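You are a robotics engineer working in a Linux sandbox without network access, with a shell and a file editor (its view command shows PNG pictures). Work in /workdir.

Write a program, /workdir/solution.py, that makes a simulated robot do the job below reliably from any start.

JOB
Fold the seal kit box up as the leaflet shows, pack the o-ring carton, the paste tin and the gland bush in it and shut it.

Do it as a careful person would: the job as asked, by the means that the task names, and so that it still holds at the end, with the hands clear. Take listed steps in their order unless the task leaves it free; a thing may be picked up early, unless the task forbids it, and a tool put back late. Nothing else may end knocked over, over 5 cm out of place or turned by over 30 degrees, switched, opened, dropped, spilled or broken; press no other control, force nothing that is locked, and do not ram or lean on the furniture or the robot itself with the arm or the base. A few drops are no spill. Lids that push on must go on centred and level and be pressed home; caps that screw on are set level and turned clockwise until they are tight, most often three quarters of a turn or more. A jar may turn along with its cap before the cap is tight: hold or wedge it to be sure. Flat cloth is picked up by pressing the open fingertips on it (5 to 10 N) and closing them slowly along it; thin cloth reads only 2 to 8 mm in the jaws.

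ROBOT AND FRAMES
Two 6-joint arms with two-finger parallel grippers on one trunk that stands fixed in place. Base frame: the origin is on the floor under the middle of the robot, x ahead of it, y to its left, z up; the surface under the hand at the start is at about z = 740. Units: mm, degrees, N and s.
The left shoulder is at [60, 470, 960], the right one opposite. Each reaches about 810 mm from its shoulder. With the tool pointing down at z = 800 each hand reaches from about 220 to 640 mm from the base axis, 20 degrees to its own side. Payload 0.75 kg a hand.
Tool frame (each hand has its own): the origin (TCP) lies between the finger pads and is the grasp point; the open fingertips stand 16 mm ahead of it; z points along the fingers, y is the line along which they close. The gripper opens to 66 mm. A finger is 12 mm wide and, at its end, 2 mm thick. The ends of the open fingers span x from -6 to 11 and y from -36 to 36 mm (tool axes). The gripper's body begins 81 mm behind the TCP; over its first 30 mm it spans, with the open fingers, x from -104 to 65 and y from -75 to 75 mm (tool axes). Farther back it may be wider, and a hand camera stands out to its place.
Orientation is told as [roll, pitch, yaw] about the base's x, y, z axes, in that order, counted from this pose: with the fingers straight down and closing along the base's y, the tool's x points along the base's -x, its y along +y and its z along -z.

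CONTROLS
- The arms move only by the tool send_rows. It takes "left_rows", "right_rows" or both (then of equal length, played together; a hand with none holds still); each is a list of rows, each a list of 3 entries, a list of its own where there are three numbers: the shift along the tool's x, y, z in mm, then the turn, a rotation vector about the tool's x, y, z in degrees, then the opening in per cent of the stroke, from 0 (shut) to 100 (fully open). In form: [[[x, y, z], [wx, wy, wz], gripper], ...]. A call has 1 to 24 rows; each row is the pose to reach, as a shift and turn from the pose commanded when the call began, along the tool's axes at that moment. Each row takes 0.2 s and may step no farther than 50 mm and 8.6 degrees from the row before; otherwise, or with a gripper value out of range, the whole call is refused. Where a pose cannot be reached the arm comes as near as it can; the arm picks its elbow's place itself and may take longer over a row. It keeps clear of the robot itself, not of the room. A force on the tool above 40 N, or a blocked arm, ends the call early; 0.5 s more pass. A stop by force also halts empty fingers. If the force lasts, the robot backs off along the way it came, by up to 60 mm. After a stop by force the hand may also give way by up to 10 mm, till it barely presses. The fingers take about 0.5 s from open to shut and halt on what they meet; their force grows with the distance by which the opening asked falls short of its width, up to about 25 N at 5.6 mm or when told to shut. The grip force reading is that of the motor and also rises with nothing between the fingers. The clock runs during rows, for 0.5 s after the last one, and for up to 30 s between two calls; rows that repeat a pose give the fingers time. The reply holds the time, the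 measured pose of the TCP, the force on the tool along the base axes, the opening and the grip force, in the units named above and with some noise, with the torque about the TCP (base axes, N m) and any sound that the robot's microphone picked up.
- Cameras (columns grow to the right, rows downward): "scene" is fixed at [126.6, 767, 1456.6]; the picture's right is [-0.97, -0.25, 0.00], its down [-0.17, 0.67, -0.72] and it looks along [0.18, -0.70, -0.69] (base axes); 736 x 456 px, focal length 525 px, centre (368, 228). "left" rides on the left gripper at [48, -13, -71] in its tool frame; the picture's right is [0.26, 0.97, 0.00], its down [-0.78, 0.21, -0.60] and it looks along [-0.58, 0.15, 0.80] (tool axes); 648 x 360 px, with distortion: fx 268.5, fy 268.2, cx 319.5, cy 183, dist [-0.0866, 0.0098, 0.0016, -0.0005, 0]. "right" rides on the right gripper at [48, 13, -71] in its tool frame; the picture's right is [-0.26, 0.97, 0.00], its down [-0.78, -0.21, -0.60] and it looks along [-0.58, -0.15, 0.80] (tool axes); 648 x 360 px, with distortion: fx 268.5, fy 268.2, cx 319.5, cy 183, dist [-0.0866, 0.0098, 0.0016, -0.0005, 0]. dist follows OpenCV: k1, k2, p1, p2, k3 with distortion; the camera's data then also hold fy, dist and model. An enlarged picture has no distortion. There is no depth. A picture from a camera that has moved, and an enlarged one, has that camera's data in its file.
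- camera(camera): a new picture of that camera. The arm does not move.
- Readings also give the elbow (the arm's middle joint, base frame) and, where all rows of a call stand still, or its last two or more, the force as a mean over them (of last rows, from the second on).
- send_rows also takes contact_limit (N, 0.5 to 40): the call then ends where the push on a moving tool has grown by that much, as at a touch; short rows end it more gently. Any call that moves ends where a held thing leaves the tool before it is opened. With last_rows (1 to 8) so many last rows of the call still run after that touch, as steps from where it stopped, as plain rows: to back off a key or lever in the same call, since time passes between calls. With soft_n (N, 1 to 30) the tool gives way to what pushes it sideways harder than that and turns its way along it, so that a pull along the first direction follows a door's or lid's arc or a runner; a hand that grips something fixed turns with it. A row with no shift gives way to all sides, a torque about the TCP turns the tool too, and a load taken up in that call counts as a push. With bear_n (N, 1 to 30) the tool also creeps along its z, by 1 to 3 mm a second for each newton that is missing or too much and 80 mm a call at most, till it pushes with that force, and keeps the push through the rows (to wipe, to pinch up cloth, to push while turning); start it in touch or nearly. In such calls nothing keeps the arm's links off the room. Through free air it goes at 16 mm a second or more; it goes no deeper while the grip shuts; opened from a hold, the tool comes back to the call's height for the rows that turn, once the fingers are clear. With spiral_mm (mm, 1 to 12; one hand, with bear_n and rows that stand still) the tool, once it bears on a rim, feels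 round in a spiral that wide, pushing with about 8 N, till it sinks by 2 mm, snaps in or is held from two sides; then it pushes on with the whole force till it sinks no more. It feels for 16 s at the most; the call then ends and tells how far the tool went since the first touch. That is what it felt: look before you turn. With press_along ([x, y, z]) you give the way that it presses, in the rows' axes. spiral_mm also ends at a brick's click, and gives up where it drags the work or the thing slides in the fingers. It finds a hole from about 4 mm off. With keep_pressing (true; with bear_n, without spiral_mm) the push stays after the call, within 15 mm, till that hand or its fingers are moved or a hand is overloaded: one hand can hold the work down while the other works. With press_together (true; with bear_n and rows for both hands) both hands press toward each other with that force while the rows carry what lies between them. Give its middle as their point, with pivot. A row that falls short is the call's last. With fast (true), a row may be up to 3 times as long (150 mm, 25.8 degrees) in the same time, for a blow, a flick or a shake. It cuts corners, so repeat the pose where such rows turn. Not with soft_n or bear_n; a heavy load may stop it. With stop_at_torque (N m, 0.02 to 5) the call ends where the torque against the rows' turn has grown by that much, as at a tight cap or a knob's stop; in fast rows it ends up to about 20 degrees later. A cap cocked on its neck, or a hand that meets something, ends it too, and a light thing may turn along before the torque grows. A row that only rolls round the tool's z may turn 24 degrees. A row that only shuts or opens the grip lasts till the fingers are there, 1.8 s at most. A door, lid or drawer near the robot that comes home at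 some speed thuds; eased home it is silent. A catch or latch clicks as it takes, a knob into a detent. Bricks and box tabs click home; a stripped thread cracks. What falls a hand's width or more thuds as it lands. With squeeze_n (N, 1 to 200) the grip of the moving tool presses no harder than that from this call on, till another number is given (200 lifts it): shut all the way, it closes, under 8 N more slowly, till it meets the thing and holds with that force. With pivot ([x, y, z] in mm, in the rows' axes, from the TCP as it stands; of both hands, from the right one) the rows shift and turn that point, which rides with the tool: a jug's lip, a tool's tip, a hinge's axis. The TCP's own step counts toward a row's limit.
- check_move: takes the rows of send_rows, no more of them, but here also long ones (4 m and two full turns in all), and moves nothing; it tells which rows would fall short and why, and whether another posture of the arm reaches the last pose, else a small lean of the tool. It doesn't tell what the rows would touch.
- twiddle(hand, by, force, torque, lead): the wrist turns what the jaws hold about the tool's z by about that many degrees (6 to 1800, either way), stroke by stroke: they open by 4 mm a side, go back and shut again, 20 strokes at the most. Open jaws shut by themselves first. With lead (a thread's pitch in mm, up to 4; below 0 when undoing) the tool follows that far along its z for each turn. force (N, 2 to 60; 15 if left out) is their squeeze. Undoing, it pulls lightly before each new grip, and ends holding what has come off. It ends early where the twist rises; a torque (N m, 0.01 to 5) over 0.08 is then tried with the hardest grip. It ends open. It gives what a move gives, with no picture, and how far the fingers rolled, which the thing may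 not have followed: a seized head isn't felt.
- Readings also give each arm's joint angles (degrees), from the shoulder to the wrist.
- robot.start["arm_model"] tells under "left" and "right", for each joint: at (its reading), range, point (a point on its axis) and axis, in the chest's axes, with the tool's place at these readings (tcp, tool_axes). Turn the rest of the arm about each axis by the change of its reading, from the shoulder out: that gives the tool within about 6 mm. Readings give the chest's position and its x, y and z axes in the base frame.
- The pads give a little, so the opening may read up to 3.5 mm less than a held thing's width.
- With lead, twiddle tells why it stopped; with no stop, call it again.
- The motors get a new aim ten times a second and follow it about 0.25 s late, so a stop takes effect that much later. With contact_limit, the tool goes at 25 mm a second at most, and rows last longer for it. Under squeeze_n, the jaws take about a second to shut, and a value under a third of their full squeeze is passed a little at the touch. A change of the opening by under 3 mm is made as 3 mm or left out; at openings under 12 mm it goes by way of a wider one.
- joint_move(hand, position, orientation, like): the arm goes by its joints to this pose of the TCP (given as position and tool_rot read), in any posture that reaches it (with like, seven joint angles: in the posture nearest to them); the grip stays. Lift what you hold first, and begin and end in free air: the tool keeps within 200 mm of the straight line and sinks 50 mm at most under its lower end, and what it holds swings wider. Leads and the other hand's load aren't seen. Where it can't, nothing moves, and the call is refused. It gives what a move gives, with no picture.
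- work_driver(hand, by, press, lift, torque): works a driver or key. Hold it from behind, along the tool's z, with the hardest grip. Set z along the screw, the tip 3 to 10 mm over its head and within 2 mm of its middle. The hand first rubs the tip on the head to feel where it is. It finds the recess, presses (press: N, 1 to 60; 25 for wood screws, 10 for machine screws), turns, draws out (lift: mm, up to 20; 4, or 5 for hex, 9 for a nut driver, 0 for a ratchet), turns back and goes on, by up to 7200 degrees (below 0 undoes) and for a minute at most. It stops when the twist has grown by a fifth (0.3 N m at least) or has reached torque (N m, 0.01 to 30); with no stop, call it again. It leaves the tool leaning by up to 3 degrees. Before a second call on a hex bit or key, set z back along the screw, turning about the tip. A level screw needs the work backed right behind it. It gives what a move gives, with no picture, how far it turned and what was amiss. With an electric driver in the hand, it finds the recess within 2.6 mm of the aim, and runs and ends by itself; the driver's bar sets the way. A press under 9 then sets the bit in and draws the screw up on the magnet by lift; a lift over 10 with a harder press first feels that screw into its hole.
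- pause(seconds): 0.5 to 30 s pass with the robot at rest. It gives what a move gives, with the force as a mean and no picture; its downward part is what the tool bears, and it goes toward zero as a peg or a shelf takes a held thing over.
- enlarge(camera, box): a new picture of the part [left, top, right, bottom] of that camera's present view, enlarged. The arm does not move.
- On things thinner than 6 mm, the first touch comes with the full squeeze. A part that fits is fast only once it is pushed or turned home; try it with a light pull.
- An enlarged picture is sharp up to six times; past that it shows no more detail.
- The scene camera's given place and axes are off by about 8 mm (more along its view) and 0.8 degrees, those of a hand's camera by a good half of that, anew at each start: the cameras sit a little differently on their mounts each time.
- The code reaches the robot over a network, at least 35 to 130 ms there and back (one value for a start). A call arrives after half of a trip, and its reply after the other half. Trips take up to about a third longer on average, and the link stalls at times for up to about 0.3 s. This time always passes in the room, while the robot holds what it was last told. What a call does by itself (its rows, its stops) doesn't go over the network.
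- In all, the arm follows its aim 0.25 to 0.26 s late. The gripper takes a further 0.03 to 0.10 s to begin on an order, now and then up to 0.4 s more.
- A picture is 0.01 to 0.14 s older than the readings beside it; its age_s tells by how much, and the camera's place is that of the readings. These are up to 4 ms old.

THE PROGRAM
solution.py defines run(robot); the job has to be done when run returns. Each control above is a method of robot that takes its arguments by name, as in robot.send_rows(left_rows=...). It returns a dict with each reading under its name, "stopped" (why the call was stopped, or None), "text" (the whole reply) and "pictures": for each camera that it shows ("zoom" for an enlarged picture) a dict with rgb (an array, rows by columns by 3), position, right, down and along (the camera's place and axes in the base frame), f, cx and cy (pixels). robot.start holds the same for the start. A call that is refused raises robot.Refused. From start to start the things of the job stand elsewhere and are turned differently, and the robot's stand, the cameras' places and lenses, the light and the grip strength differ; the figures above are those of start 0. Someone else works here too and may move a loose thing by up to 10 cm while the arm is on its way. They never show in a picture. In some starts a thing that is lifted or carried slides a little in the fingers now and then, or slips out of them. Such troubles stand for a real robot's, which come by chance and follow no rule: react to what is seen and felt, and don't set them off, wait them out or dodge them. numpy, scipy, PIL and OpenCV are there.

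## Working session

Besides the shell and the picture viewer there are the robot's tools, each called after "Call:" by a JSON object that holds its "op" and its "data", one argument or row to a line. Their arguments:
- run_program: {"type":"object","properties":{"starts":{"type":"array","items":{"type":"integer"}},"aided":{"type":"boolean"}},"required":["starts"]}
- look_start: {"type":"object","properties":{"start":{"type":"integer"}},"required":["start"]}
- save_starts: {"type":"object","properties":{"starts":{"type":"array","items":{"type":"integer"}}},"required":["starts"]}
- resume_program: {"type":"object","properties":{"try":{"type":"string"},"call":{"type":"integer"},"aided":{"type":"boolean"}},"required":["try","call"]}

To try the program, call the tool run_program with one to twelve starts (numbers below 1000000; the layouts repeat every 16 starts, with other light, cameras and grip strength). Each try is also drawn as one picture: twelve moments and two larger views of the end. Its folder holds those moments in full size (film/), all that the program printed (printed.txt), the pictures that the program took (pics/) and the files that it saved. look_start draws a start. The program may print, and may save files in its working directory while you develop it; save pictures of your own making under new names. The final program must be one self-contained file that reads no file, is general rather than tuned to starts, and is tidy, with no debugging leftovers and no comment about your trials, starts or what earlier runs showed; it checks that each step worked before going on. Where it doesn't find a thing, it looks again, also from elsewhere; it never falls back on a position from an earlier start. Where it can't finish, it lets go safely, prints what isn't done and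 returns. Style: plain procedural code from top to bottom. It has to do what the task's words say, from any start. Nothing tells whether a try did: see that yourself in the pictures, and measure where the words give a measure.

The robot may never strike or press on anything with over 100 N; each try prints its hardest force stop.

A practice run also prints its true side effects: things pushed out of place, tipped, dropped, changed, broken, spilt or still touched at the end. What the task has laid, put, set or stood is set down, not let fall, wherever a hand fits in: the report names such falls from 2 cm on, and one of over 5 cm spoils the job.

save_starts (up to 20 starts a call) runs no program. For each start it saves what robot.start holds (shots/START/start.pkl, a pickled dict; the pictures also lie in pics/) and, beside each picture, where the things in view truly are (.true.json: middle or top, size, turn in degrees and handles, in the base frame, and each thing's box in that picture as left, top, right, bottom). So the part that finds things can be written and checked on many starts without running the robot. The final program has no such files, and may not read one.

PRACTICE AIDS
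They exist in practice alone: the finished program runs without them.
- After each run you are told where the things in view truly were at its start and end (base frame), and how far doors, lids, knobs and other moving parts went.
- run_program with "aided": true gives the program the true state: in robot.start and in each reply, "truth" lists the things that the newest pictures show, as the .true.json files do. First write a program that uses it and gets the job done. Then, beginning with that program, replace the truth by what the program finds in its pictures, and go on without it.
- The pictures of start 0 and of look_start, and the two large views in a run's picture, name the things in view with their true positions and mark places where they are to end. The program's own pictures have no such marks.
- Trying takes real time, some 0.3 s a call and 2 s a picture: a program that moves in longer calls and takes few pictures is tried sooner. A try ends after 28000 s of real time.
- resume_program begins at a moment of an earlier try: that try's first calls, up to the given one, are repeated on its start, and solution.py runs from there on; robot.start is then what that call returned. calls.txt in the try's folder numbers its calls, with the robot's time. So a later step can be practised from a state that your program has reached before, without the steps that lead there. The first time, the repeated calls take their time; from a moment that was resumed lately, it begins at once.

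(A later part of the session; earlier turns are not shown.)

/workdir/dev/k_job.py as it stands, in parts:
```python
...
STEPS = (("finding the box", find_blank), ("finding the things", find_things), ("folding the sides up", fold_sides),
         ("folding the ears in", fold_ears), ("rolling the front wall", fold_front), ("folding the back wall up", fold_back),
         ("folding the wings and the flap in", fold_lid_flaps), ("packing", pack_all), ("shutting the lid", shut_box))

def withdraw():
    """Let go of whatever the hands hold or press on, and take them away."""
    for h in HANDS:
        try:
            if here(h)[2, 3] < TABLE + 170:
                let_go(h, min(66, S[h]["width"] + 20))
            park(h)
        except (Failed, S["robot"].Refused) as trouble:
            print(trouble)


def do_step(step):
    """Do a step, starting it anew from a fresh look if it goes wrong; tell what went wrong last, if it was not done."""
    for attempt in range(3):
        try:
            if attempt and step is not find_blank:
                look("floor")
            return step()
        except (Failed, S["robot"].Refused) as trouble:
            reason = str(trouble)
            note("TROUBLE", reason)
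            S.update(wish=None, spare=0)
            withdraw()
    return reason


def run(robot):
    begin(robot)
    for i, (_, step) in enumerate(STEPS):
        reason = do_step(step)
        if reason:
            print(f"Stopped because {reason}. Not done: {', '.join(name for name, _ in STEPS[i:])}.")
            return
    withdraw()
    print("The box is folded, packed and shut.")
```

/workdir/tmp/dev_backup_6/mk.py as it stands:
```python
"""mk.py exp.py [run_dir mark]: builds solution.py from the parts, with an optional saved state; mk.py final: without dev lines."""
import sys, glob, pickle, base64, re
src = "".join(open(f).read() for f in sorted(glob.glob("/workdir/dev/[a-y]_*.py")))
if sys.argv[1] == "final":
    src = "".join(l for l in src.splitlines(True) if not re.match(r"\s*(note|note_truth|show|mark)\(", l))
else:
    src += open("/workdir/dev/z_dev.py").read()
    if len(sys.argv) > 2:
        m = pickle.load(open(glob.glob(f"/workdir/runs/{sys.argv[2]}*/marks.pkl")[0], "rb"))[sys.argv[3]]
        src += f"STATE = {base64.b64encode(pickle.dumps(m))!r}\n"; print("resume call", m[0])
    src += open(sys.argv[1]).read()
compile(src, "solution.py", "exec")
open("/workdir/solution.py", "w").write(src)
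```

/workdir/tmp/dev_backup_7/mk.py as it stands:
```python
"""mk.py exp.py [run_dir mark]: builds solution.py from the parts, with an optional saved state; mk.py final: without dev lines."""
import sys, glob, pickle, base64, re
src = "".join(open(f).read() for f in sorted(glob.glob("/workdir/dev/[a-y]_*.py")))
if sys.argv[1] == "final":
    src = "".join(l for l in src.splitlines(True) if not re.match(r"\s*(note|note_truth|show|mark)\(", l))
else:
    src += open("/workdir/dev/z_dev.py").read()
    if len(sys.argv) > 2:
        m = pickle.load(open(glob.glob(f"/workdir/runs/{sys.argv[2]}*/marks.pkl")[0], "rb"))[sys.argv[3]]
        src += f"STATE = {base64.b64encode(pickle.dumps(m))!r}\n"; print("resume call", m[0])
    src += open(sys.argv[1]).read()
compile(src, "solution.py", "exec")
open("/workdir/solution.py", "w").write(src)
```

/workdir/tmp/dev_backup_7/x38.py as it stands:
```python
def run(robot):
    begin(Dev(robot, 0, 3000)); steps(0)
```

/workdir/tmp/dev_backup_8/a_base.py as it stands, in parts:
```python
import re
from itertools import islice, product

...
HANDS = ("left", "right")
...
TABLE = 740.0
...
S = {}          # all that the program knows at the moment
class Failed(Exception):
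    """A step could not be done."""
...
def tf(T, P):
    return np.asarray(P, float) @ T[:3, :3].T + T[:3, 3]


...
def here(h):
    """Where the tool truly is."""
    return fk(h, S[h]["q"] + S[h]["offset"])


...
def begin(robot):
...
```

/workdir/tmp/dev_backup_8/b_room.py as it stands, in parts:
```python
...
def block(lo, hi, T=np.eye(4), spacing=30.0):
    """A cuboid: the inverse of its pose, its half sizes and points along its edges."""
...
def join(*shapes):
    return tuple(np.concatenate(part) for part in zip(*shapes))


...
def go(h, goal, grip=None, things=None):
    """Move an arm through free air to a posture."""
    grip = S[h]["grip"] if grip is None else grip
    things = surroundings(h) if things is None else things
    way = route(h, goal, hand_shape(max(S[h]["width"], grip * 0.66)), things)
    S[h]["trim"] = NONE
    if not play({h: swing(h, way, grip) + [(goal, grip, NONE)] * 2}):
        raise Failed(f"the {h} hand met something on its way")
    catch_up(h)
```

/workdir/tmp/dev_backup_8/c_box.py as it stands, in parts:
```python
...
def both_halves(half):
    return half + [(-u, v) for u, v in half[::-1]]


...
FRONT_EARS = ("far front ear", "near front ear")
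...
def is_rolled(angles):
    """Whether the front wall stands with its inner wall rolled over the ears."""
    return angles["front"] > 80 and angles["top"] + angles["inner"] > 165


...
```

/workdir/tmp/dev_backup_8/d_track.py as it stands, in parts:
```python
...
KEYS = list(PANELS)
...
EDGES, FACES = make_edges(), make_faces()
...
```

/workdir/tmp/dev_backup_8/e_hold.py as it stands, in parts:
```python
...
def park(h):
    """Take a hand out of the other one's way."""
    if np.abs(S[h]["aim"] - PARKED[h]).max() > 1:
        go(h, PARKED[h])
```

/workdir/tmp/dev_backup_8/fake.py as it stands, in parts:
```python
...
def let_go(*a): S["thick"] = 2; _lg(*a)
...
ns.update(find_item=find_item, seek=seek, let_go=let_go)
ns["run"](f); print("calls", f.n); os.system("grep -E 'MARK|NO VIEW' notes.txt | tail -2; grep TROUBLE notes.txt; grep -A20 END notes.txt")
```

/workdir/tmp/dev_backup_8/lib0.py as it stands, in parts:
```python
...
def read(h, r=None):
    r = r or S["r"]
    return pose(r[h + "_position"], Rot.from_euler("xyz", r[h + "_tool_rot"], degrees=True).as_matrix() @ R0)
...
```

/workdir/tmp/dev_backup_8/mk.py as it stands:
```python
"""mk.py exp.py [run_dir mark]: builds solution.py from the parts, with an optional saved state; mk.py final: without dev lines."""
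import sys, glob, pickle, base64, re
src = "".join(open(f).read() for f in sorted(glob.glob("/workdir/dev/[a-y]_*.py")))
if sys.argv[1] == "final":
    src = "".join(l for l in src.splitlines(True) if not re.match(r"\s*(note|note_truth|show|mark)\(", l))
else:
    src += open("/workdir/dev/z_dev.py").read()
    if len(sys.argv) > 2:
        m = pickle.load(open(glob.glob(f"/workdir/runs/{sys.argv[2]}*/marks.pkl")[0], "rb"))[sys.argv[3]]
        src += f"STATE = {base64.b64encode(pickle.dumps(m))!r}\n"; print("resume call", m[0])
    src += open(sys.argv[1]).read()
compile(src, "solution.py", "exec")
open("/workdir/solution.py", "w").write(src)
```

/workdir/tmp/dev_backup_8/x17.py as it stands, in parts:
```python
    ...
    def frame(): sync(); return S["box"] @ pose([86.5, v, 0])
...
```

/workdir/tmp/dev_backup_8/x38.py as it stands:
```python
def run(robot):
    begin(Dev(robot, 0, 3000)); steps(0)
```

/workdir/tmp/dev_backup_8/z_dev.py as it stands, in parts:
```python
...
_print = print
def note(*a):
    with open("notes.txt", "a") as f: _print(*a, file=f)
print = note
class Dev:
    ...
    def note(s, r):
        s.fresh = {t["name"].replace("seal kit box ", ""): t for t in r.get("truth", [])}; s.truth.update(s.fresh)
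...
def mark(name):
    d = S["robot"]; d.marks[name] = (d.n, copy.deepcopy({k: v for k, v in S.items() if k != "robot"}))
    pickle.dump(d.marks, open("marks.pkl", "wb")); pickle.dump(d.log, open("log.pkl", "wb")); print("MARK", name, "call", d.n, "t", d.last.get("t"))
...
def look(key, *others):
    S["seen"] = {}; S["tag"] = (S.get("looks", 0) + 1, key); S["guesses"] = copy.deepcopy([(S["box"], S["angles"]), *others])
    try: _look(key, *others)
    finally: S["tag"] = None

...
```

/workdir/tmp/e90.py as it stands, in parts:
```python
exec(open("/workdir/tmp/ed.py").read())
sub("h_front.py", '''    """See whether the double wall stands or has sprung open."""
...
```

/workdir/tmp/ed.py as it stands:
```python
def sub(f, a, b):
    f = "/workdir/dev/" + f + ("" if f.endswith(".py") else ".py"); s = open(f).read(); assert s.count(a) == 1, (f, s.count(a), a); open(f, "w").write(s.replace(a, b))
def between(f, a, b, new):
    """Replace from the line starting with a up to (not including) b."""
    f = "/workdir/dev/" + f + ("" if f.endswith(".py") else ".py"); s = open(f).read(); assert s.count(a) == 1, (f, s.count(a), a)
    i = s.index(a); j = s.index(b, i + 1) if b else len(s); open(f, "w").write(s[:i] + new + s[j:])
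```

```bash
cd /workdir; cat > tmp/lint.py <<'EOF'
import ast, re, builtins
src = open("/workdir/solution.py").read(); tree = ast.parse(src)
top = {}
for n in tree.body:
    if isinstance(n, (ast.FunctionDef, ast.ClassDef)): 
        if n.name in top: print("DUP", n.name)
        top[n.name] = n
    elif isinstance(n, ast.Assign):
        for t in n.targets:
            for x in ast.walk(t):
                if isinstance(x, ast.Name): top[x.id] = n
    elif isinstance(n, (ast.Import, ast.ImportFrom)):
        for a in n.names: top[(a.asname or a.name).split(".")[0]] = n
loads = [x for x in ast.walk(tree) if isinstance(x, ast.Name) and isinstance(x.ctx, ast.Load)]
for k, n in top.items():
    inner = {id(x) for x in ast.walk(n)}
    if not any(x.id == k and id(x) not in inner for x in loads): print("unused top", k)
for f in tree.body:
    if isinstance(f, ast.FunctionDef):
        st = {x.id for x in ast.walk(f) if isinstance(x, ast.Name) and isinstance(x.ctx, ast.Store)} | {a.arg for x in ast.walk(f) if isinstance(x, ast.arguments) for a in x.args + x.kwonlyargs + ([x.vararg] if x.vararg else []) + ([x.kwarg] if x.kwarg else [])} | {x.name for x in ast.walk(f) if isinstance(x, (ast.FunctionDef, ast.ExceptHandler)) and x.name and x is not f}
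        ld = {x.id for x in ast.walk(f) if isinstance(x, ast.Name) and isinstance(x.ctx, ast.Load)}
        if st - ld - {"_"}: print("unused local", f.name, st - ld - {"_"})
        und = ld - st - set(top) - set(dir(builtins))
        if und: print("UNDEFINED", f.name, und)
keys = set(re.findall(r'S\["([a-z ]+)"\]', src))
print({k: src.count(f'"{k}"') + len(re.findall(rf"\b{k}=", src)) for k in keys})
print("long lines", [(i + 1, len(l)) for i, l in enumerate(src.split("\n")) if len(l) > 150])
EOF
python3 tmp/lint.py; cat dev/z_dev.py | head -80
```

```text
unused top run
unused local on_bench {'h', 'qs'}
unused local plan_drag {'K'}
unused local plan_strip {'last'}
{'left end': 2, 'robot': 14, 'wish': 7, 'clearness': 3, 'angles': 52, 'gland bush': 5, 'fixtures': 6, 'clicks': 7, 'spare': 10, 'picks': 4, 'berth': 4, 'box': 66, 'paste tin': 6, 'items': 19}
long lines [(450, 158), (910, 157), (1397, 157), (1479, 152)]
import pickle, copy, base64, faulthandler, sys, os
np.set_printoptions(precision=1, suppress=True, linewidth=170)
_print = print
def note(*a):
    with open("notes.txt", "a") as f: _print(*a, file=f)
print = note
class Dev:
    """Wraps the robot: numbers the calls, keeps the replies, and saves checkpoints."""
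    def __init__(s, robot, n0=0, limit=900):
        faulthandler.dump_traceback_later(limit, exit=True, file=sys.__stderr__)
        s.r, s.n, s.start, s.Refused, s.last, s.marks, s.truth = robot, n0, robot.start, robot.Refused, robot.start, {}, {}
        s.note(robot.start); s.log = []
    def note(s, r):
        s.fresh = {t["name"].replace("seal kit box ", ""): t for t in r.get("truth", [])}; s.truth.update(s.fresh)
    def __getattr__(s, k):
        f = getattr(s.r, k)
        def g(**kw):
            r = f(**kw); s.n += 1; s.last = r; s.note(r)
            if k == "send_rows":
                for h in HANDS:
                    if h + "_rows" in kw: s.log.append(dict(n=s.n, h=h, told=S[h]["told"].copy(), rows=kw[h + "_rows"], T=read_pose(h, r), j=r[h + "_joint angles"], F=r[h + "_contact_force"], M=r[h + "_torque"], stopped=r["stopped"], aim=S[h]["aim"], drag=S[h]["drag"]))
            for line in r["text"].split("\n"):
                if any(w in line for w in ("sound", "click", "thud", "hear")): print("  SOUND", s.n, line)
            return r
        return g
def mark(name):
    d = S["robot"]; d.marks[name] = (d.n, copy.deepcopy({k: v for k, v in S.items() if k != "robot"}))
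    pickle.dump(d.marks, open("marks.pkl", "wb")); pickle.dump(d.log, open("log.pkl", "wb")); print("MARK", name, "call", d.n, "t", d.last.get("t"))
def restore(robot, limit=900):
    n, st = pickle.loads(base64.b64decode(STATE)); S.update(st); S["robot"] = Dev(robot, n, limit)
    S.setdefault("berth", 8)
    for h in HANDS: S[h].setdefault("trim", NONE); S[h].setdefault("unsure", False)
SHORT = {"left side": "near", "right side": "far", "left front ear": "nearF", "right front ear": "farF", "left back ear": "nearB", "right back ear": "farB", "front wall": "front", "wall top": "top", "inner wall": "inner", "back wall": "back", "lid": "lid", "lid flap": "flap", "left lid wing": "nearW", "right lid wing": "farW"}
def tr():
    f = S["robot"].fresh; b = f.get("seal kit box")
    return " ".join(f"{SHORT[k]}={t['now']:.1f}" for k, t in sorted(f.items()) if k in SHORT and abs(t["now"]) > 0.5) + (f" box {b['centre']} {b['yaw']} t{b['tilt']}" if b else "")
def true_box():
    b = S["robot"].truth["seal kit box"]; return pose([b["centre"][0], b["centre"][1], TABLE], rz(b["yaw"]))
def show(h, tag="", tip=(4.5, 0, 16)):
    B = inv(S["box"]); a, m = tf(B @ aimed(h), tip), tf(B @ here(h), tip)
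    print(f"#{S['robot'].n}", tag, h[0], "at", m, "err", m - a, "F", B[:3, :3] @ S[h]["force"], "w", S[h]["width"], "|", tr())
def snap(size=300): pass
def snap2(size=300):
    sc = S["robot"].start["pictures"].get("scene") or S["scene"]
    d = tf(S["box"], [0, 30, 40]) - sc["position"]; z = d @ sc["along"]
    x, y = sc["f"] * (d @ sc["right"]) / z + sc["cx"], sc["f"] * (d @ sc["down"]) / z + sc["cy"]
    w = size * sc["f"] / z; hh = w * 0.62
    x, y = np.clip(x, w, 736 - w), np.clip(y, hh, 456 - hh)
    S["robot"].enlarge(camera="scene", box=[int(x - w), int(y - hh), int(x + w), int(y + hh)]); print("  snap", S["robot"].n, tr())
LONG = {"left side": "near", "right side": "far", "left front ear": "near front ear", "right front ear": "far front ear", "left back ear": "near back ear", "right back ear": "far back ear", "front wall": "front", "wall top": "top", "inner wall": "inner", "back wall": "back", "lid": "lid", "lid flap": "flap", "left lid wing": "near wing", "right lid wing": "far wing"}
def true_state(t, angles):
    """Box pose and angles from a truth dict, in the calibrated frame."""
    angles = dict(angles, **{n: t[k]["now"] for k, n in LONG.items() if k in t})
    P = panel_poses(np.eye(4), angles); a, b = [], []
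    for k, n in LONG.items():
        if k in t and "ear" not in n and "wing" not in n: a.append(tf(P[n], [*PANELS[n][1], 1.5])); b.append(t[k]["pivot"])
    if "seal kit box" in t: a.append([0, 0, 1.5]); b.append(t["seal kit box"]["centre"])
    if len(a) < 2: return None, angles
    a, b = np.array(a), np.array(b)
    tilt = t["seal kit box"]["tilt"] if "seal kit box" in t else floor_tilt()
    R = np.eye(4) if tilt < 4 else rocked(np.eye(4), tilt)
    a = tf(R, a)[:, :2]; b = b[:, :2]; A, B = a - a.mean(0), b - b.mean(0)
    yaw = np.degrees(np.arctan2((A[:, 0] * B[:, 1] - A[:, 1] * B[:, 0]).sum(), (A * B).sum()))
    return S.get("M", np.eye(4)) @ pose([*(b.mean(0) - rz(yaw)[:2, :2] @ a.mean(0)), 740], rz(yaw)) @ R, angles
def tie():
    b = S["robot"].truth["seal kit box"]; S["M"] = S["box"] @ inv(pose([*b["centre"][:2], 740], rz(b["yaw"])))
def where(): return f"box {S['box'][:3, 3]} {yaw_of(S['box']):.1f} tilt {floor_tilt():.1f}"
def note_truth(key):
    t = S.pop("seen", {}); S["looks"] = S.get("looks", 0) + 1
    line = f"look {S['looks']} {key} call {S['robot'].n} t {S['robot'].last.get('t')} clear {S['clearness']:.2f} {where()} " + " ".join(f"{SHORT[k]}={S['angles'][n]:.0f}" for k, n in LONG.items() if abs(S["angles"][n]) > 1.5)
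    box, angles = true_state(t, S["angles"]) if t else (None, None)
    if box is not None:
        d = inv(rocked(box, -np.degrees(np.arctan2(-box[2, 1], box[2, 2])))) @ footing()
        line += f" || OFF {d[0, 3]:.1f} {d[1, 3]:.1f} {yaw_of(d):.1f} " + " ".join(f"{SHORT[k]}:{S['angles'][n]:.0f}/{angles[n]:.0f}" for k, n in LONG.items() if abs(S["angles"][n] - angles[n]) > 3)
    pickle.dump(dict(box=box, angles=angles, truth=t, key=key, est=(S["box"], S["angles"]), n=S["robot"].n), open(f"look_{S['looks']:03d}.pkl", "wb"))
    note(line); S["robot"].marks[f"look{S['looks']}"] = (S["robot"].n, copy.deepcopy({k: v for k, v in S.items() if k != "robot"}))
_look = look
def look(key, *others):
    S["seen"] = {}; S["tag"] = (S.get("looks", 0) + 1, key); S["guesses"] = copy.deepcopy([(S["box"], S["angles"]), *others])
    try: _look(key, *others)
```

```bash
cd /workdir; cat dev/d_see.py
```

```text
# ---------------------------------------------------------------- pictures

def take_picture(h, points=None):
    """A picture from a hand's camera; with points, the part of it that shows them, enlarged."""
    if points is None:
        return as_view(h, S["robot"].camera(camera=h)["pictures"][h])
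    lens = S[h]["lens"]
    pixels = project(lens, camera_pose({"hand": h, "q": S[h]["q"]}), points)
    size = np.array(lens["size"])
    half = size * np.clip(((np.ptp(pixels, axis=0) + 16) / size).max(), 0.3, 0.7) / 2
    middle = np.clip((pixels.min(0) + pixels.max(0)) / 2, half, size - half)
    return as_view(h, S["robot"].enlarge(camera=h, box=[int(v) for v in (*(middle - half), *(middle + half))])["pictures"]["zoom"])


def given_pose(picture):
    U, _, Vt = np.linalg.svd(np.column_stack([picture["right"], picture["down"], picture["along"]]))
    return pose(picture["position"], U @ Vt)


def as_view(h, picture):
    """A picture with the posture in which it was taken, and with the part of it that the fingers leave free."""
    view = dict(picture, hand=h, q=ik(h, S[h]["base"] @ given_pose(picture) @ inv(S[h]["seat"])))
    hidden = np.zeros(view["rgb"].shape[:2], np.uint8)
    for finger in fingers(S[h]["width"]):
        outline = project(view, delta(S[h]["mount"]) @ S[h]["seat"], finger[2]).clip(-9999, 9999)
        cv2.fillConvexPoly(hidden, cv2.convexHull(outline.astype(np.int32)), 1)
    view["free"] = hidden == 0
    return view


def camera_pose(view):
    arm = S[view["hand"]]
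    return fk(view["hand"], view["q"] + arm["offset"]) @ delta(arm["mount"]) @ arm["seat"]


def project(view, camera, points):
    """Pixels at which a camera with the view's lens sees points."""
    P = tf(inv(camera), points)
    x, y = (P[..., i] / np.maximum(P[..., 2], 1.0) for i in (0, 1))
    k1, k2, p1, p2 = view.get("dist", np.zeros(4))[:4]
    r2 = np.minimum(x * x + y * y, 4)
    g = 1 + k1 * r2 + k2 * r2 * r2
    return np.stack([view["f"] * (x * g + 2 * p1 * x * y + p2 * (r2 + 2 * x * x)) + view["cx"] - 0.5,
                     view.get("fy", view["f"]) * (y * g + 2 * p2 * x * y + p1 * (r2 + 2 * y * y)) + view["cy"] - 0.5], -1)


def sample(image, pixels):
    """An image's values at pixels; zero outside it."""
    flat = pixels.reshape(-1, pixels.shape[-2], 2).astype(np.float32)
    return cv2.remap(image.astype(np.float32), flat, None, cv2.INTER_LINEAR).reshape(pixels.shape[:-1] + image.shape[2:])


def balanced(view):
    """The picture's colours with the bench made a neutral grey of 1."""
    rgb = cv2.GaussianBlur(view["rgb"].astype(np.float32), (0, 0), 0.7) + 4
    pixels = rgb[view["free"]][::7]
    grey = pixels[pixels[:, 2] > 0.72 * pixels[:, 0]]
    return rgb / np.median(grey if len(grey) > 200 else pixels, 0)


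def brownness(view):
    """Near 1 on card, near 0 on the bench."""
    rgb = balanced(view)
    warm = (rgb[..., 0] - rgb[..., 2]) / (rgb[..., 0] + 0.1)
    return np.clip(warm / 0.35, 0, 1)


def viewing_pose(h, point, distance, R):
    """Tool pose at which the free part of the hand's picture shows a point."""
    seat = S[h]["seat"]
    return pose(point - R @ tf(seat, distance * unit([0, -0.28, 1])), R)


def view_from(h, point, distance, ways):
    """Take a hand to the first free one of some poses from which its camera sees a point."""
    for swing, tilt, roll in ways:
        qs = postures(h, [viewing_pose(h, point, distance, lean(homeward(h, point) + swing, tilt, roll))], 66, surroundings(h))
        if qs:
            go(h, qs[0], 100)
            return True
    return False


# ---------------------------------------------------------------- the flat blank, and the arms' errors

def rim_points(step):
    """Points along the panels' outlines: the panel, the point, the outward normal, and how far off the next panel lies."""
    found = []
    outlines = {k: np.array(p[3], np.float32) for k, p in PANELS.items()}
    slots = [("floor", np.array([(u, -78.5), (u, -74), (u + 36.8, -74), (u + 36.8, -78.5)])) for u in (-66, 29.2)]
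    for i, (key, outline) in enumerate([*outlines.items(), *slots]):
        for a, b in zip(outline, np.roll(outline, -1, 0)):
            n = int(np.linalg.norm(b - a) / step)
            out = unit([b[1] - a[1], a[0] - b[0]])
            for p in a + (b - a) * (np.arange(n)[:, None] + 0.5) / max(n, 1):
                off = [d for d in (0.6, 2, 4, 6) if any(cv2.pointPolygonTest(o, (p + d * out).tolist(), False) > 0 for o in outlines.values())]
                found.append((key, [*p, CARD], [*out, 0], min(off, default=99) if i < len(PANELS) else 99))
    return [np.array(column) for column in zip(*found)]


RIM = rim_points(4.0)
AHEAD = pose([0, 0, 200])
REACHES = (30, 20, 12, 8, 5, 3, 3)      # pixels within which an edge is sought, round by round


def match_box(view, box, angles, within, turn):
    """The box's rough pose near a given one: where its outline best covers the brown in a picture laid flat on the bench."""
    cell, half, camera = 6.0, 62 + within // 6, camera_pose(view)
    ticks, middle, eye = cell * np.arange(-half, half + 1), np.r_[box[:2, 3], TABLE], camera[:3, 3]
    ground = middle + np.dstack([*np.meshgrid(ticks, ticks), np.zeros((len(ticks),) * 2)])
    brown = sample((brownness(view) - 0.45) * view["free"], project(view, camera, ground))
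    best = []
    for yaw in range(-turn, turn + 1, 3):
        poses, shape = panel_poses(pose(box[:3, 3], rz(yaw) @ box[:3, :3]), angles), np.zeros((125, 125), np.float32)
        for key, panel in PANELS.items():
            rays = tf(poses[key], np.insert(panel[3], 2, 0, 1)) - eye
            corners = eye + rays * (TABLE - eye[2]) / np.minimum(rays[:, 2:], -20) - middle
            cv2.fillPoly(shape, [np.round((corners[:, :2] / cell + 62) * 8).astype(np.int32)], 1, shift=3)
        _, score, _, at = cv2.minMaxLoc(cv2.matchTemplate(brown, 2 * shape - cv2.dilate(shape, np.ones((9, 9))), cv2.TM_CCORR))
        best.append((score, pose([*ticks[np.array(at) + 62], 0]) @ poses[None]))
    return max(best, key=lambda b: b[0])[1]


def past_platform(view, points):
    """Which points the camera sees clear of the robot's platform."""
    eye = camera_pose(view)[:3, 3]
    share = np.clip((840 - points[:, 2]) / (eye[2] - points[:, 2]), 0, 1)
    return points[:, 0] + share * (eye[0] - points[:, 0]) > 185


def fit_blank(view, blank, reaches=REACHES):
    """From the flat blank's outline: the share of it that fits, the pose of a point ahead of the camera, and that pose's weight."""
    start, x = inv(blank) @ camera_pose(view) @ AHEAD, np.zeros(6)
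    usable = (RIM[3] > 6) & past_platform(view, tf(blank, RIM[1])) & (tf(blank, RIM[1])[:, 0] > (240 if reaches[0] > 10 else 200))
    points, normals = RIM[1][usable], RIM[2][usable]
    points = points - np.outer(((tf(start, -AHEAD[:3, 3]) - points) * normals).sum(1) > 0, UP) * CARD / 2
    warm = np.maximum(balanced(view) @ [1, 0, -1], 0)

    def pixels(x, points):
        return project(view, start @ delta(x) @ inv(AHEAD), points)

    for reach in reaches:
        p = pixels(x, points)
        n = (pixels(x, points + np.cross(UP, normals)) - p) @ [[0, 1], [-1, 0]]
        n /= np.linalg.norm(n, axis=1)[:, None] + 1e-9
        shifts = np.arange(-reach - 1, reach + 1.1, 0.5)
        lines = p[:, None] + n[:, None] * shifts[:, None]
        profile, free = sample(warm, lines), sample(view["free"], lines) > 0.99
        drop = (profile[:, :-4] - profile[:, 4:]) * free[:, :-4] * free[:, 4:] / (profile.max(1)[:, None] + 0.12)
        shift, strength = best_shift(drop, shifts[2:-2] - 0.15, reach)
        seen = free[:, len(shifts) // 2]
        good = seen & (strength > 0.12)
        targets = (p + n * shift[:, None])[good]
        x, weight, miss = refine(lambda y: ((pixels(y, points[good]) - targets) * n[good]).sum(1) * 3 / reach, x, np.repeat([20.0, 6.0], 3), 0.6)
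    return (np.abs(miss) < 1).sum() / max(seen.sum(), 60), start @ delta(x), weight


def best_shift(strengths, shifts, reach):
    """For each line across an edge: where it is strongest, near ones preferred, and how strong."""
    j = (strengths * np.exp(-0.5 * (shifts / reach) ** 2)).argmax(1).clip(1, len(shifts) - 2)
    a, b, c = (strengths[np.arange(len(j)), j + k] for k in (-1, 0, 1))
    return shifts[j] + (shifts[1] - shifts[0]) * np.clip(0.5 * (a - c) / np.minimum(a - 2 * b + c, -1e-6), -1, 1), b


def refine(misses, x, spread, scatter, rounds=3):
    """Least squares that pays little heed to misses beyond the scatter; x is taken to lie within its spread of zero."""
    for _ in range(rounds):
        miss = misses(x)
        J = np.column_stack([(misses(x + e) - miss) / 0.01 for e in 0.01 * np.eye(len(x))])
        w = 1 / (1 + (miss / scatter) ** 2)
        weight = J.T @ (J * w[:, None]) + np.diag(spread ** -2.0)
        x = x - np.linalg.solve(weight, J.T @ (miss * w) + x / spread ** 2)
    return x, weight, misses(x)


def set_errors(h, errors):
    """Take an arm's joint readings, its camera's mount and its own mount to be off by so much."""
    arm, shoulder = S[h], pose([60, -470 * SIDE[h], 960])
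    base = shoulder @ delta(np.r_[errors[12:], 0]) @ inv(shoulder)
    arm.update(aim=arm["aim"] + errors[:6] - arm["offset"], told=base @ inv(arm["base"]) @ arm["told"],
               offset=errors[:6], mount=errors[6:12], base=base)


def solve_errors(fits):
    """Find the arms' errors and the blank's pose that explain the pictures best; tell how many pictures of each hand agree."""
    blank = S["box"]
    roots = [np.linalg.cholesky(np.linalg.inv(np.linalg.inv(w) + np.diag(np.repeat([0.3, 0.06], 3) ** 2))).T for _, _, w in fits]

    def misses(x):
        set_errors("left", x[:17])
        set_errors("right", x[17:34])
        S["box"] = blank @ pose([*x[34:36], 0], rz(x[36]))
        errors = [inv(S["box"] @ seen) @ camera_pose(view) @ AHEAD for view, seen, _ in fits]
        return np.concatenate([root @ np.r_[E[:3, 3], vr(E[:3, :3])] for root, E in zip(roots, errors)])

    x, spread = np.zeros(37), np.r_[np.tile(np.repeat([3.0, 6.0, 0.5, 2.0, 0.25], [6, 3, 3, 3, 2]), 2), 100, 100, 30]
    for scatter in (100, 10, 2):
        x, _, miss = refine(misses, x, spread, scatter, 2)
    worst = np.abs(miss).reshape(-1, 6).max(1)
    note("errors", x.round(2), worst.round(1))
    return min(sum(w < 6 and view["hand"] == h for (view, _, _), w in zip(fits, worst)) for h in HANDS)


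def varied_postures(h, count):
    """Postures, as unlike each other as can be, from which a hand's camera sees the blank."""
    rng, things, found = np.random.default_rng(1), surroundings(h), []
    for _ in range(900):
        point = tf(S["box"], rng.uniform([20, -120, 0], [100, 150 if h == "left" else -30, 0]))
        R = lean(homeward(h, point) + rng.uniform(-120, 120), rng.uniform(0, 45), rng.uniform(-150, 150))
        T = viewing_pose(h, point, rng.uniform(230, 320), R)
        if len(found) < 80 and unit(tf(T, S[h]["seat"][:3, 3]) - point)[2] > 0.68:
            found += [q for q in postures(h, [T], 66, things) or [] if joint_room(h, q) > 8 and abs(q[3]) < 100]
    chosen = found[:1]
    for _ in range(min(count, len(found)) - 1):
        chosen.append(max(found, key=lambda q: min(np.linalg.norm((q - c) * [2, 2, 2, 1, 1.5, 0.7]) for c in chosen)))
    return sorted(chosen, key=lambda q: q[5])


def calibrate(views):
    for first in (0, 2, 4):
        fits = []
        for view in [as_view(view["hand"], view) for view in views]:
            guesses = [S["box"], match_box(view, S["box"], S["angles"], 48, 9)] if first == 0 else [S["box"]]
            share, seen, weight = max((fit_blank(view, guess, REACHES[first:]) for guess in guesses), key=lambda fit: fit[0])
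            fits += [(view, seen, weight)] if share > 0.6 else []
        agreed = solve_errors(fits) if fits else 0
    return agreed >= 6


def find_blank():
    """Find the flat blank, and learn from many views of it where the hands and their cameras truly are."""
    for spot in ((380, 130), (330, 250), (420, 20), (300, 100)):
        park("right")
        view_from("left", np.r_[spot, TABLE], 380, [(0, -10, 0), (0, 0, 0), (0, 10, 0)])
        views = [take_picture("left")]
        share, seen, _ = fit_blank(views[0], match_box(views[0], S["box"], S["angles"], 210, 60))
        if share < 0.6:
            continue
        T = camera_pose(views[0]) @ AHEAD @ inv(seen)
        S["box"] = pose([*T[:2, 3], TABLE], rz(yaw_of(T)))
        for h in HANDS:
            park(OTHER[h])
            for q in varied_postures(h, 9):
                go(h, q, 100)
                views.append(take_picture(h))
        if calibrate(views):
            return
    raise Failed("the flat box was not found")


# ---------------------------------------------------------------- the things on the bench

def ramp(value, low, high):
    return np.clip((value - low) / (high - low), 0, 1)


def shade(name, view):
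    """How much each pixel has the colour of a thing."""
    rgb = balanced(view)
    green, blue = rgb[..., 1] / rgb[..., 0], rgb[..., 2] / rgb[..., 0]
    if name == "o-ring carton":
        return ramp(blue, 1.1, 1.45)
    if name == "paste tin":
        return ramp(green - blue, 0.22, 0.42) * ramp(green, 0.72, 0.82)
    if name == "gland bush":
        ground = cv2.medianBlur((200 * green).clip(0, 255).astype(np.uint8), 61) / 200
        return ramp(green - (ground - 0.02).clip(0.76, 0.86), 0, -0.12) * ramp(green - blue, 0.06, 0.16)
    if name == "oil tank":
        return np.maximum(ramp(green, 0.65, 0.5), shade("paste tin", view) / 2)
    return ramp(rgb[..., 2], 1.1, 1.55)


def upright_rim(size, wall, square=False):
    """Points round the top of a can or a carton, the outward normals there, and how far its wall goes down."""
    if square:
        normals = np.repeat([[1, 0, 0], [0, 1, 0], [-1, 0, 0], [0, -1, 0]], 6, 0)
        flat = normals + np.cross(UP, normals) * np.tile(np.linspace(-0.85, 0.85, 6), 4)[:, None]
    else:
        flat = normals = np.array([rz(a)[:, 0] for a in range(0, 360, 15)])
    return flat * size / 2 + UP * size[2], normals, wall


def leaflet_rim():
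    foot = [([0, y, 0], -UP) for y in np.linspace(-200, 200, 14)]
    sides = [([0, s * 214, z], [0, s, 0]) for s in (1, -1) for z in np.linspace(15, 170, 6)]
    return *(np.array(column) @ ry(30).T for column in zip(*foot, *sides)), 0


# For each thing: its rim, the yaws to try, the first step of the search and the area in which it stands.
LOOKS = {"o-ring carton": (upright_rim(ITEMS["o-ring carton"], 20, True), range(0, 180, 20), 6, (190, -380, 740, 120)),
         "paste tin": (upright_rim(ITEMS["paste tin"], 7), (0,), 5, (190, -380, 740, 120)),
         "gland bush": (upright_rim(ITEMS["gland bush"], 20), (0,), 4, (190, -380, 740, 120)),
         "oil tank": (upright_rim((56, 56, 89), 89), (0,), 6, (380, -480, 660, -130)),
         "leaflet": (leaflet_rim(), range(-30, 31, 4), 14, (440, -120, 760, 380))}


def seek(name, views, area=None, foot=TABLE, barred=()):
    """Where in an area a thing's outline best parts its colour from the rest, and how clearly, from 0 to 1."""
    (points, normals, wall), yaws, step, usual = LOOKS[name]
    area = usual if area is None else area
    images = [np.dstack([shade(name, view), view["free"]]) for view in views]
    xs, ys = np.arange(area[0], area[2], step), np.arange(area[1], area[3], step)
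    turn = yaws[1] - yaws[0] if len(yaws) > 1 else 0
    for margin in (0.75 * step, 0.5 * step, 0.35 * step):
        places, best = np.stack(np.meshgrid(xs, ys, [foot]), -1).reshape(-1, 1, 3), []
        allowed = np.ones(len(places), bool)
        for frames, halves, _ in barred:
            local = places[:, 0] @ frames[:, :3, :3].transpose(0, 2, 1) + frames[:, None, :3, 3]
            allowed &= ((np.abs(local) - halves[:, None])[..., :2].max(2) > 12).all(0)
        for yaw in yaws:
            P, N, total, weight = places + points @ rz(yaw).T, normals @ rz(yaw).T, 0, 0
            for view, image in zip(views, images):
                camera = camera_pose(view)
                rim = P - wall * UP * (((camera[:3, 3] - P) * N).sum(2, keepdims=True) > 0)
                inside, outside = (sample(image, project(view, camera, rim + s * margin * N)) for s in (-1, 1))
                seen = inside[..., 1] * outside[..., 1]
                total, weight = total + (seen * (inside - outside)[..., 0]).sum(1), weight + seen.sum(1)
            scores = allowed * total / (weight + 8)
            best.append((scores.max(), yaw, places[scores.argmax(), 0]))
        score, yaw, place = max(best, key=lambda b: b[0])
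        step, turn = step / 2.5, turn / 2.5
        xs, ys = (place[i] + step * np.arange(-4, 5) for i in (0, 1))
        yaws = np.unique(yaw + turn * np.arange(-3, 4))
    return pose(place, rz(yaw)), score


def survey(h, spot, distance=360):
    park(OTHER[h])
    ways = [(swing, tilt, 0) for tilt in (0, 10, 20, 30, 40) for swing in (0, 30, -30)]
    return [take_picture(h)] if view_from(h, np.r_[spot, TABLE], distance, ways) else []


def fixture_shapes(leaflet, tank):
    """The leaflet's stand, and the board with the jack's parts, each with a margin."""
    sheet = join(block([0, -214, 0], [10, 214, 307], leaflet @ pose(NONE, ry(30)), 45), block([0, -214, 0], [200, 214, 3], leaflet, 100))
    jack = join(block([-220, -350, -29], [44, 47, 8], tank, 60), block([-30, -118, 0], [30, 28, 89], tank), block([-92, -2, 0], [-68, 22, 126], tank))
    return [(sheet, 10), (jack, 8)]


def find_things():
    """Find the leaflet and the jack's parts, which are not to be touched, and the three things to pack."""
    views = []
    for more in ((("right", (590, -190)), ("right", (440, -180)), ("right", (290, -150)), ("left", (540, -40)), ("left", (600, 250))),
                 (("left", (330, -90)), ("left", (640, 60)), ("right", (480, -330)), ("right", (350, -40)))):
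        views += [view for h, spot in more for view in survey(h, spot)]
        leaflet, a = seek("leaflet", views)
        tank, b = seek("oil tank", views, foot=TABLE + 29)
        shapes = fixture_shapes(leaflet, tank)
        found = {name: seek(name, views, barred=box_shape() + ([shapes[1][0]] if b > 0.3 else [])) for name in ITEMS}
        note("things", leaflet[:2, 3], yaw_of(leaflet), a, tank[:2, 3], b, [(T[:2, 3], round(yaw_of(T)), round(c, 2)) for T, c in found.values()])
        if min(a, b, *(score for _, score in found.values())) > 0.3:
            break
    S["fixtures"] = [shape if score > 0.3 else unseen for shape, score, unseen in zip(shapes, (a, b), UNSEEN_FIXTURES)]
    S["left end"] = box_shape()[0][2][:, 1].max()
    S["items"] = {name: T for name, (T, score) in found.items() if score > 0.3}
```

```bash
cd /workdir; cat > tmp/e91.py <<'EOF'
exec(open("/workdir/tmp/ed.py").read())
sub("a_base", '''import re
from itertools''', '''"""Fold the seal kit box as the leaflet shows, pack the o-ring carton, the paste tin and the gland bush, and shut it.

The hand cameras first measure the arms' errors on the flat blank. Each crease is then bent past its place and held till
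it sets, and after each step the box is looked at anew. Units: mm, degrees, N. Poses are 4 x 4 matrices in the base frame.
"""
import re
from itertools''')
sub("b_room", '''    """Move an arm through free air to a posture."""
''', '''    """Move an arm through free air to a posture."""
    if goal is None:
        raise Failed(f"the {h} hand cannot reach where it has to go")
''')
between("k_job", "def withdraw():", None, '''def withdraw():
    """Let go of whatever the hands hold or press on, and take them away."""
    for h in HANDS:
        try:
            if here(h)[2, 3] < TABLE + 170:
                let_go(h, min(66, S[h]["width"] + 20))
            park(h)
        except (Failed, S["robot"].Refused) as trouble:
            print(f"Trouble while taking the hands away: {trouble}.")


def do_step(name, step):
    """Do a step, starting it anew from a fresh look if it goes wrong; tell whether it was done."""
    for attempt in range(3):
        try:
            if attempt and step is not find_blank:
                look("floor")
            step()
            return True
        except (Failed, S["robot"].Refused, ValueError) as trouble:
            print(f"Trouble while {name}: {trouble}.")
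            S.update(wish=None, spare=0)
            withdraw()
    return False


def run(robot):
    begin(robot)
    for i, (name, step) in enumerate(STEPS):
        if not do_step(name, step):
            print(f"Not done: {', '.join(left for left, _ in STEPS[i:])}.")
            return
    withdraw()
    print("The box is folded, packed and shut.")
''')
EOF
python3 tmp/e91.py; sed -n '/^def steps/,$p' dev/z_dev.py; python3 dev/mk.py final; awk 'length>145 {print FILENAME": "FNR": "$0}' dev/[a-k]_*.py | grep -v "note(" | cut -c1-200
```

```text
def steps(first, last=99):
    import traceback
    try:
        for _, step in STEPS[first:last]:
            reason = do_step(step)
            if reason: note("END", reason); _print("NOT DONE", step.__name__, reason); mark("end"); return
            if step is find_blank and S["robot"].truth: tie()
            mark(step.__name__)
        withdraw(); _print("DONE")
    except Exception: note("END", traceback.format_exc()[-900:]); _print("CRASH"); mark("end")
dev/c_box.py: 15:               "inner": ("top", (0, -139.4), (-1, 0), both_halves([(29.5, -190.6), (33, -193.7), (63, -193.7), (66, -190.6), (80.2, -190.6), (83.8, -139.4)])),
dev/d_see.py: 338:     jack = join(block([-220, -350, -29], [44, 47, 8], tank, 60), block([-30, -118, 0], [30, 28, 89], tank), block([-92, -2, 0], [-68, 22, 126], tank))
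dev/d_track.py: 13:         on = [k for k in KEYS[1:] if off < 3 and key in (k, PANELS[k][0]) and abs(np.cross(np.r_[PANELS[k][2], 0], point - np.r_[PANELS[k][1], 0])[2]) < 1.5]
dev/d_track.py: 46:     use = np.isin(EDGES[0], [KEYS.index(k) for k in keys if k not in FRONT_EARS or not is_rolled(angles)]) & ((EDGES[3] < 0) | (folds[EDGES[3]] > 30))
dev/d_track.py: 58:     x, y = ((local[..., i] + share * rays[..., i] + shift).clip(0, size).round().astype(int) for i, shift, size in ((0, 145, 289), (1, 200, 539)))
dev/f_fold.py: 226:         return np.array([gap(moved(M, whole), s) - m for s, m in things] + [tf(M, whole[2])[:, 0].min() - 110, tf(M, standing)[:, 0].min(initial=999) - 185])
dev/g_ears.py: 5: FLOOR_SPOTS = [(0, 30), (0, -30), (-30, 40), (30, 40), (-30, -40), (0, 60), (0, -55), (0, -110), (0, -165), (-35, -170), (35, -170), (0, 110), (0, 170)]
```

```bash
cd /workdir; cat > tmp/e92.py <<'EOF'
exec(open("/workdir/tmp/ed.py").read())
sub("c_box", '''(-1, 0), both_halves([(29.5, -190.6), (33, -193.7),''', '''(-1, 0),
                        both_halves([(29.5, -190.6), (33, -193.7),''')
sub("d_see", '''[30, 28, 89], tank), block([-92''', '''[30, 28, 89], tank),
                block([-92''')
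sub("d_track", '''PANELS[k][0]) and abs(np.cross(''', '''PANELS[k][0]) and
              abs(np.cross(''')
sub("d_track", '''    use = np.isin(EDGES[0], [KEYS.index(k) for k in keys if k not in FRONT_EARS or not is_rolled(angles)]) & ((EDGES[3] < 0) | (folds[EDGES[3]] > 30))
''', '''    uncovered = [KEYS.index(k) for k in keys if k not in FRONT_EARS or not is_rolled(angles)]
    use = np.isin(EDGES[0], uncovered) & ((EDGES[3] < 0) | (folds[EDGES[3]] > 30))
''')
sub("d_track", '''.round().astype(int) for i, shift, size in''', '''.round().astype(int)
            for i, shift, size in''')
sub("f_fold", '''for s, m in things] + [tf(M, whole[2])[:, 0].min() - 110,''', '''for s, m in things] +
                        [tf(M, whole[2])[:, 0].min() - 110,''')
sub("g_ears", '''(0, -55), (0, -110),''', '''(0, -55),
               (0, -110),''')
sub("z_dev", '''        for _, step in STEPS[first:last]:
            reason = do_step(step)
            if reason: note("END", reason); _print("NOT DONE", step.__name__, reason); mark("end"); return
''', '''        for name, step in STEPS[first:last]:
            if not do_step(name, step): note("END"); _print("NOT DONE", step.__name__); mark("end"); return
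''')
sub("e_hold" if False else "f_fold", "XXXX", "") if False else None
EOF
python3 tmp/e92.py; sed -i 's/grep TROUBLE notes.txt/grep Trouble notes.txt/' dev/fake.py
python3 dev/mk.py dev/x38.py && timeout 400 python3 dev/fake.py 12; python3 dev/mk.py final && python3 tmp/lint.py && timeout 170 python3 dev/fake.py 12 2>&1 | tail
```

```text
MARK pack_all call 547 t 0.0
MARK shut_box call 584 t 0.0
DONE
calls 585
unused top run
unused local on_bench {'qs', 'h'}
unused local plan_drag {'K'}
unused local plan_strip {'last'}
{'clearness': 3, 'picks': 4, 'robot': 14, 'fixtures': 6, 'spare': 10, 'paste tin': 6, 'clicks': 7, 'angles': 52, 'berth': 4, 'box': 66, 'left end': 2, 'wish': 7, 'items': 19, 'gland bush': 5}
long lines []
grep: notes.txt: No such file or directory
grep: notes.txt: No such file or directory
grep: notes.txt: No such file or directory
The box is folded, packed and shut.
calls 585
```

```bash
cd /workdir; grep -nE "^\s*while |open\(|truth|pickle" solution.py; cp solution.py tmp/final_v1.py
```

```text
(no output)
```

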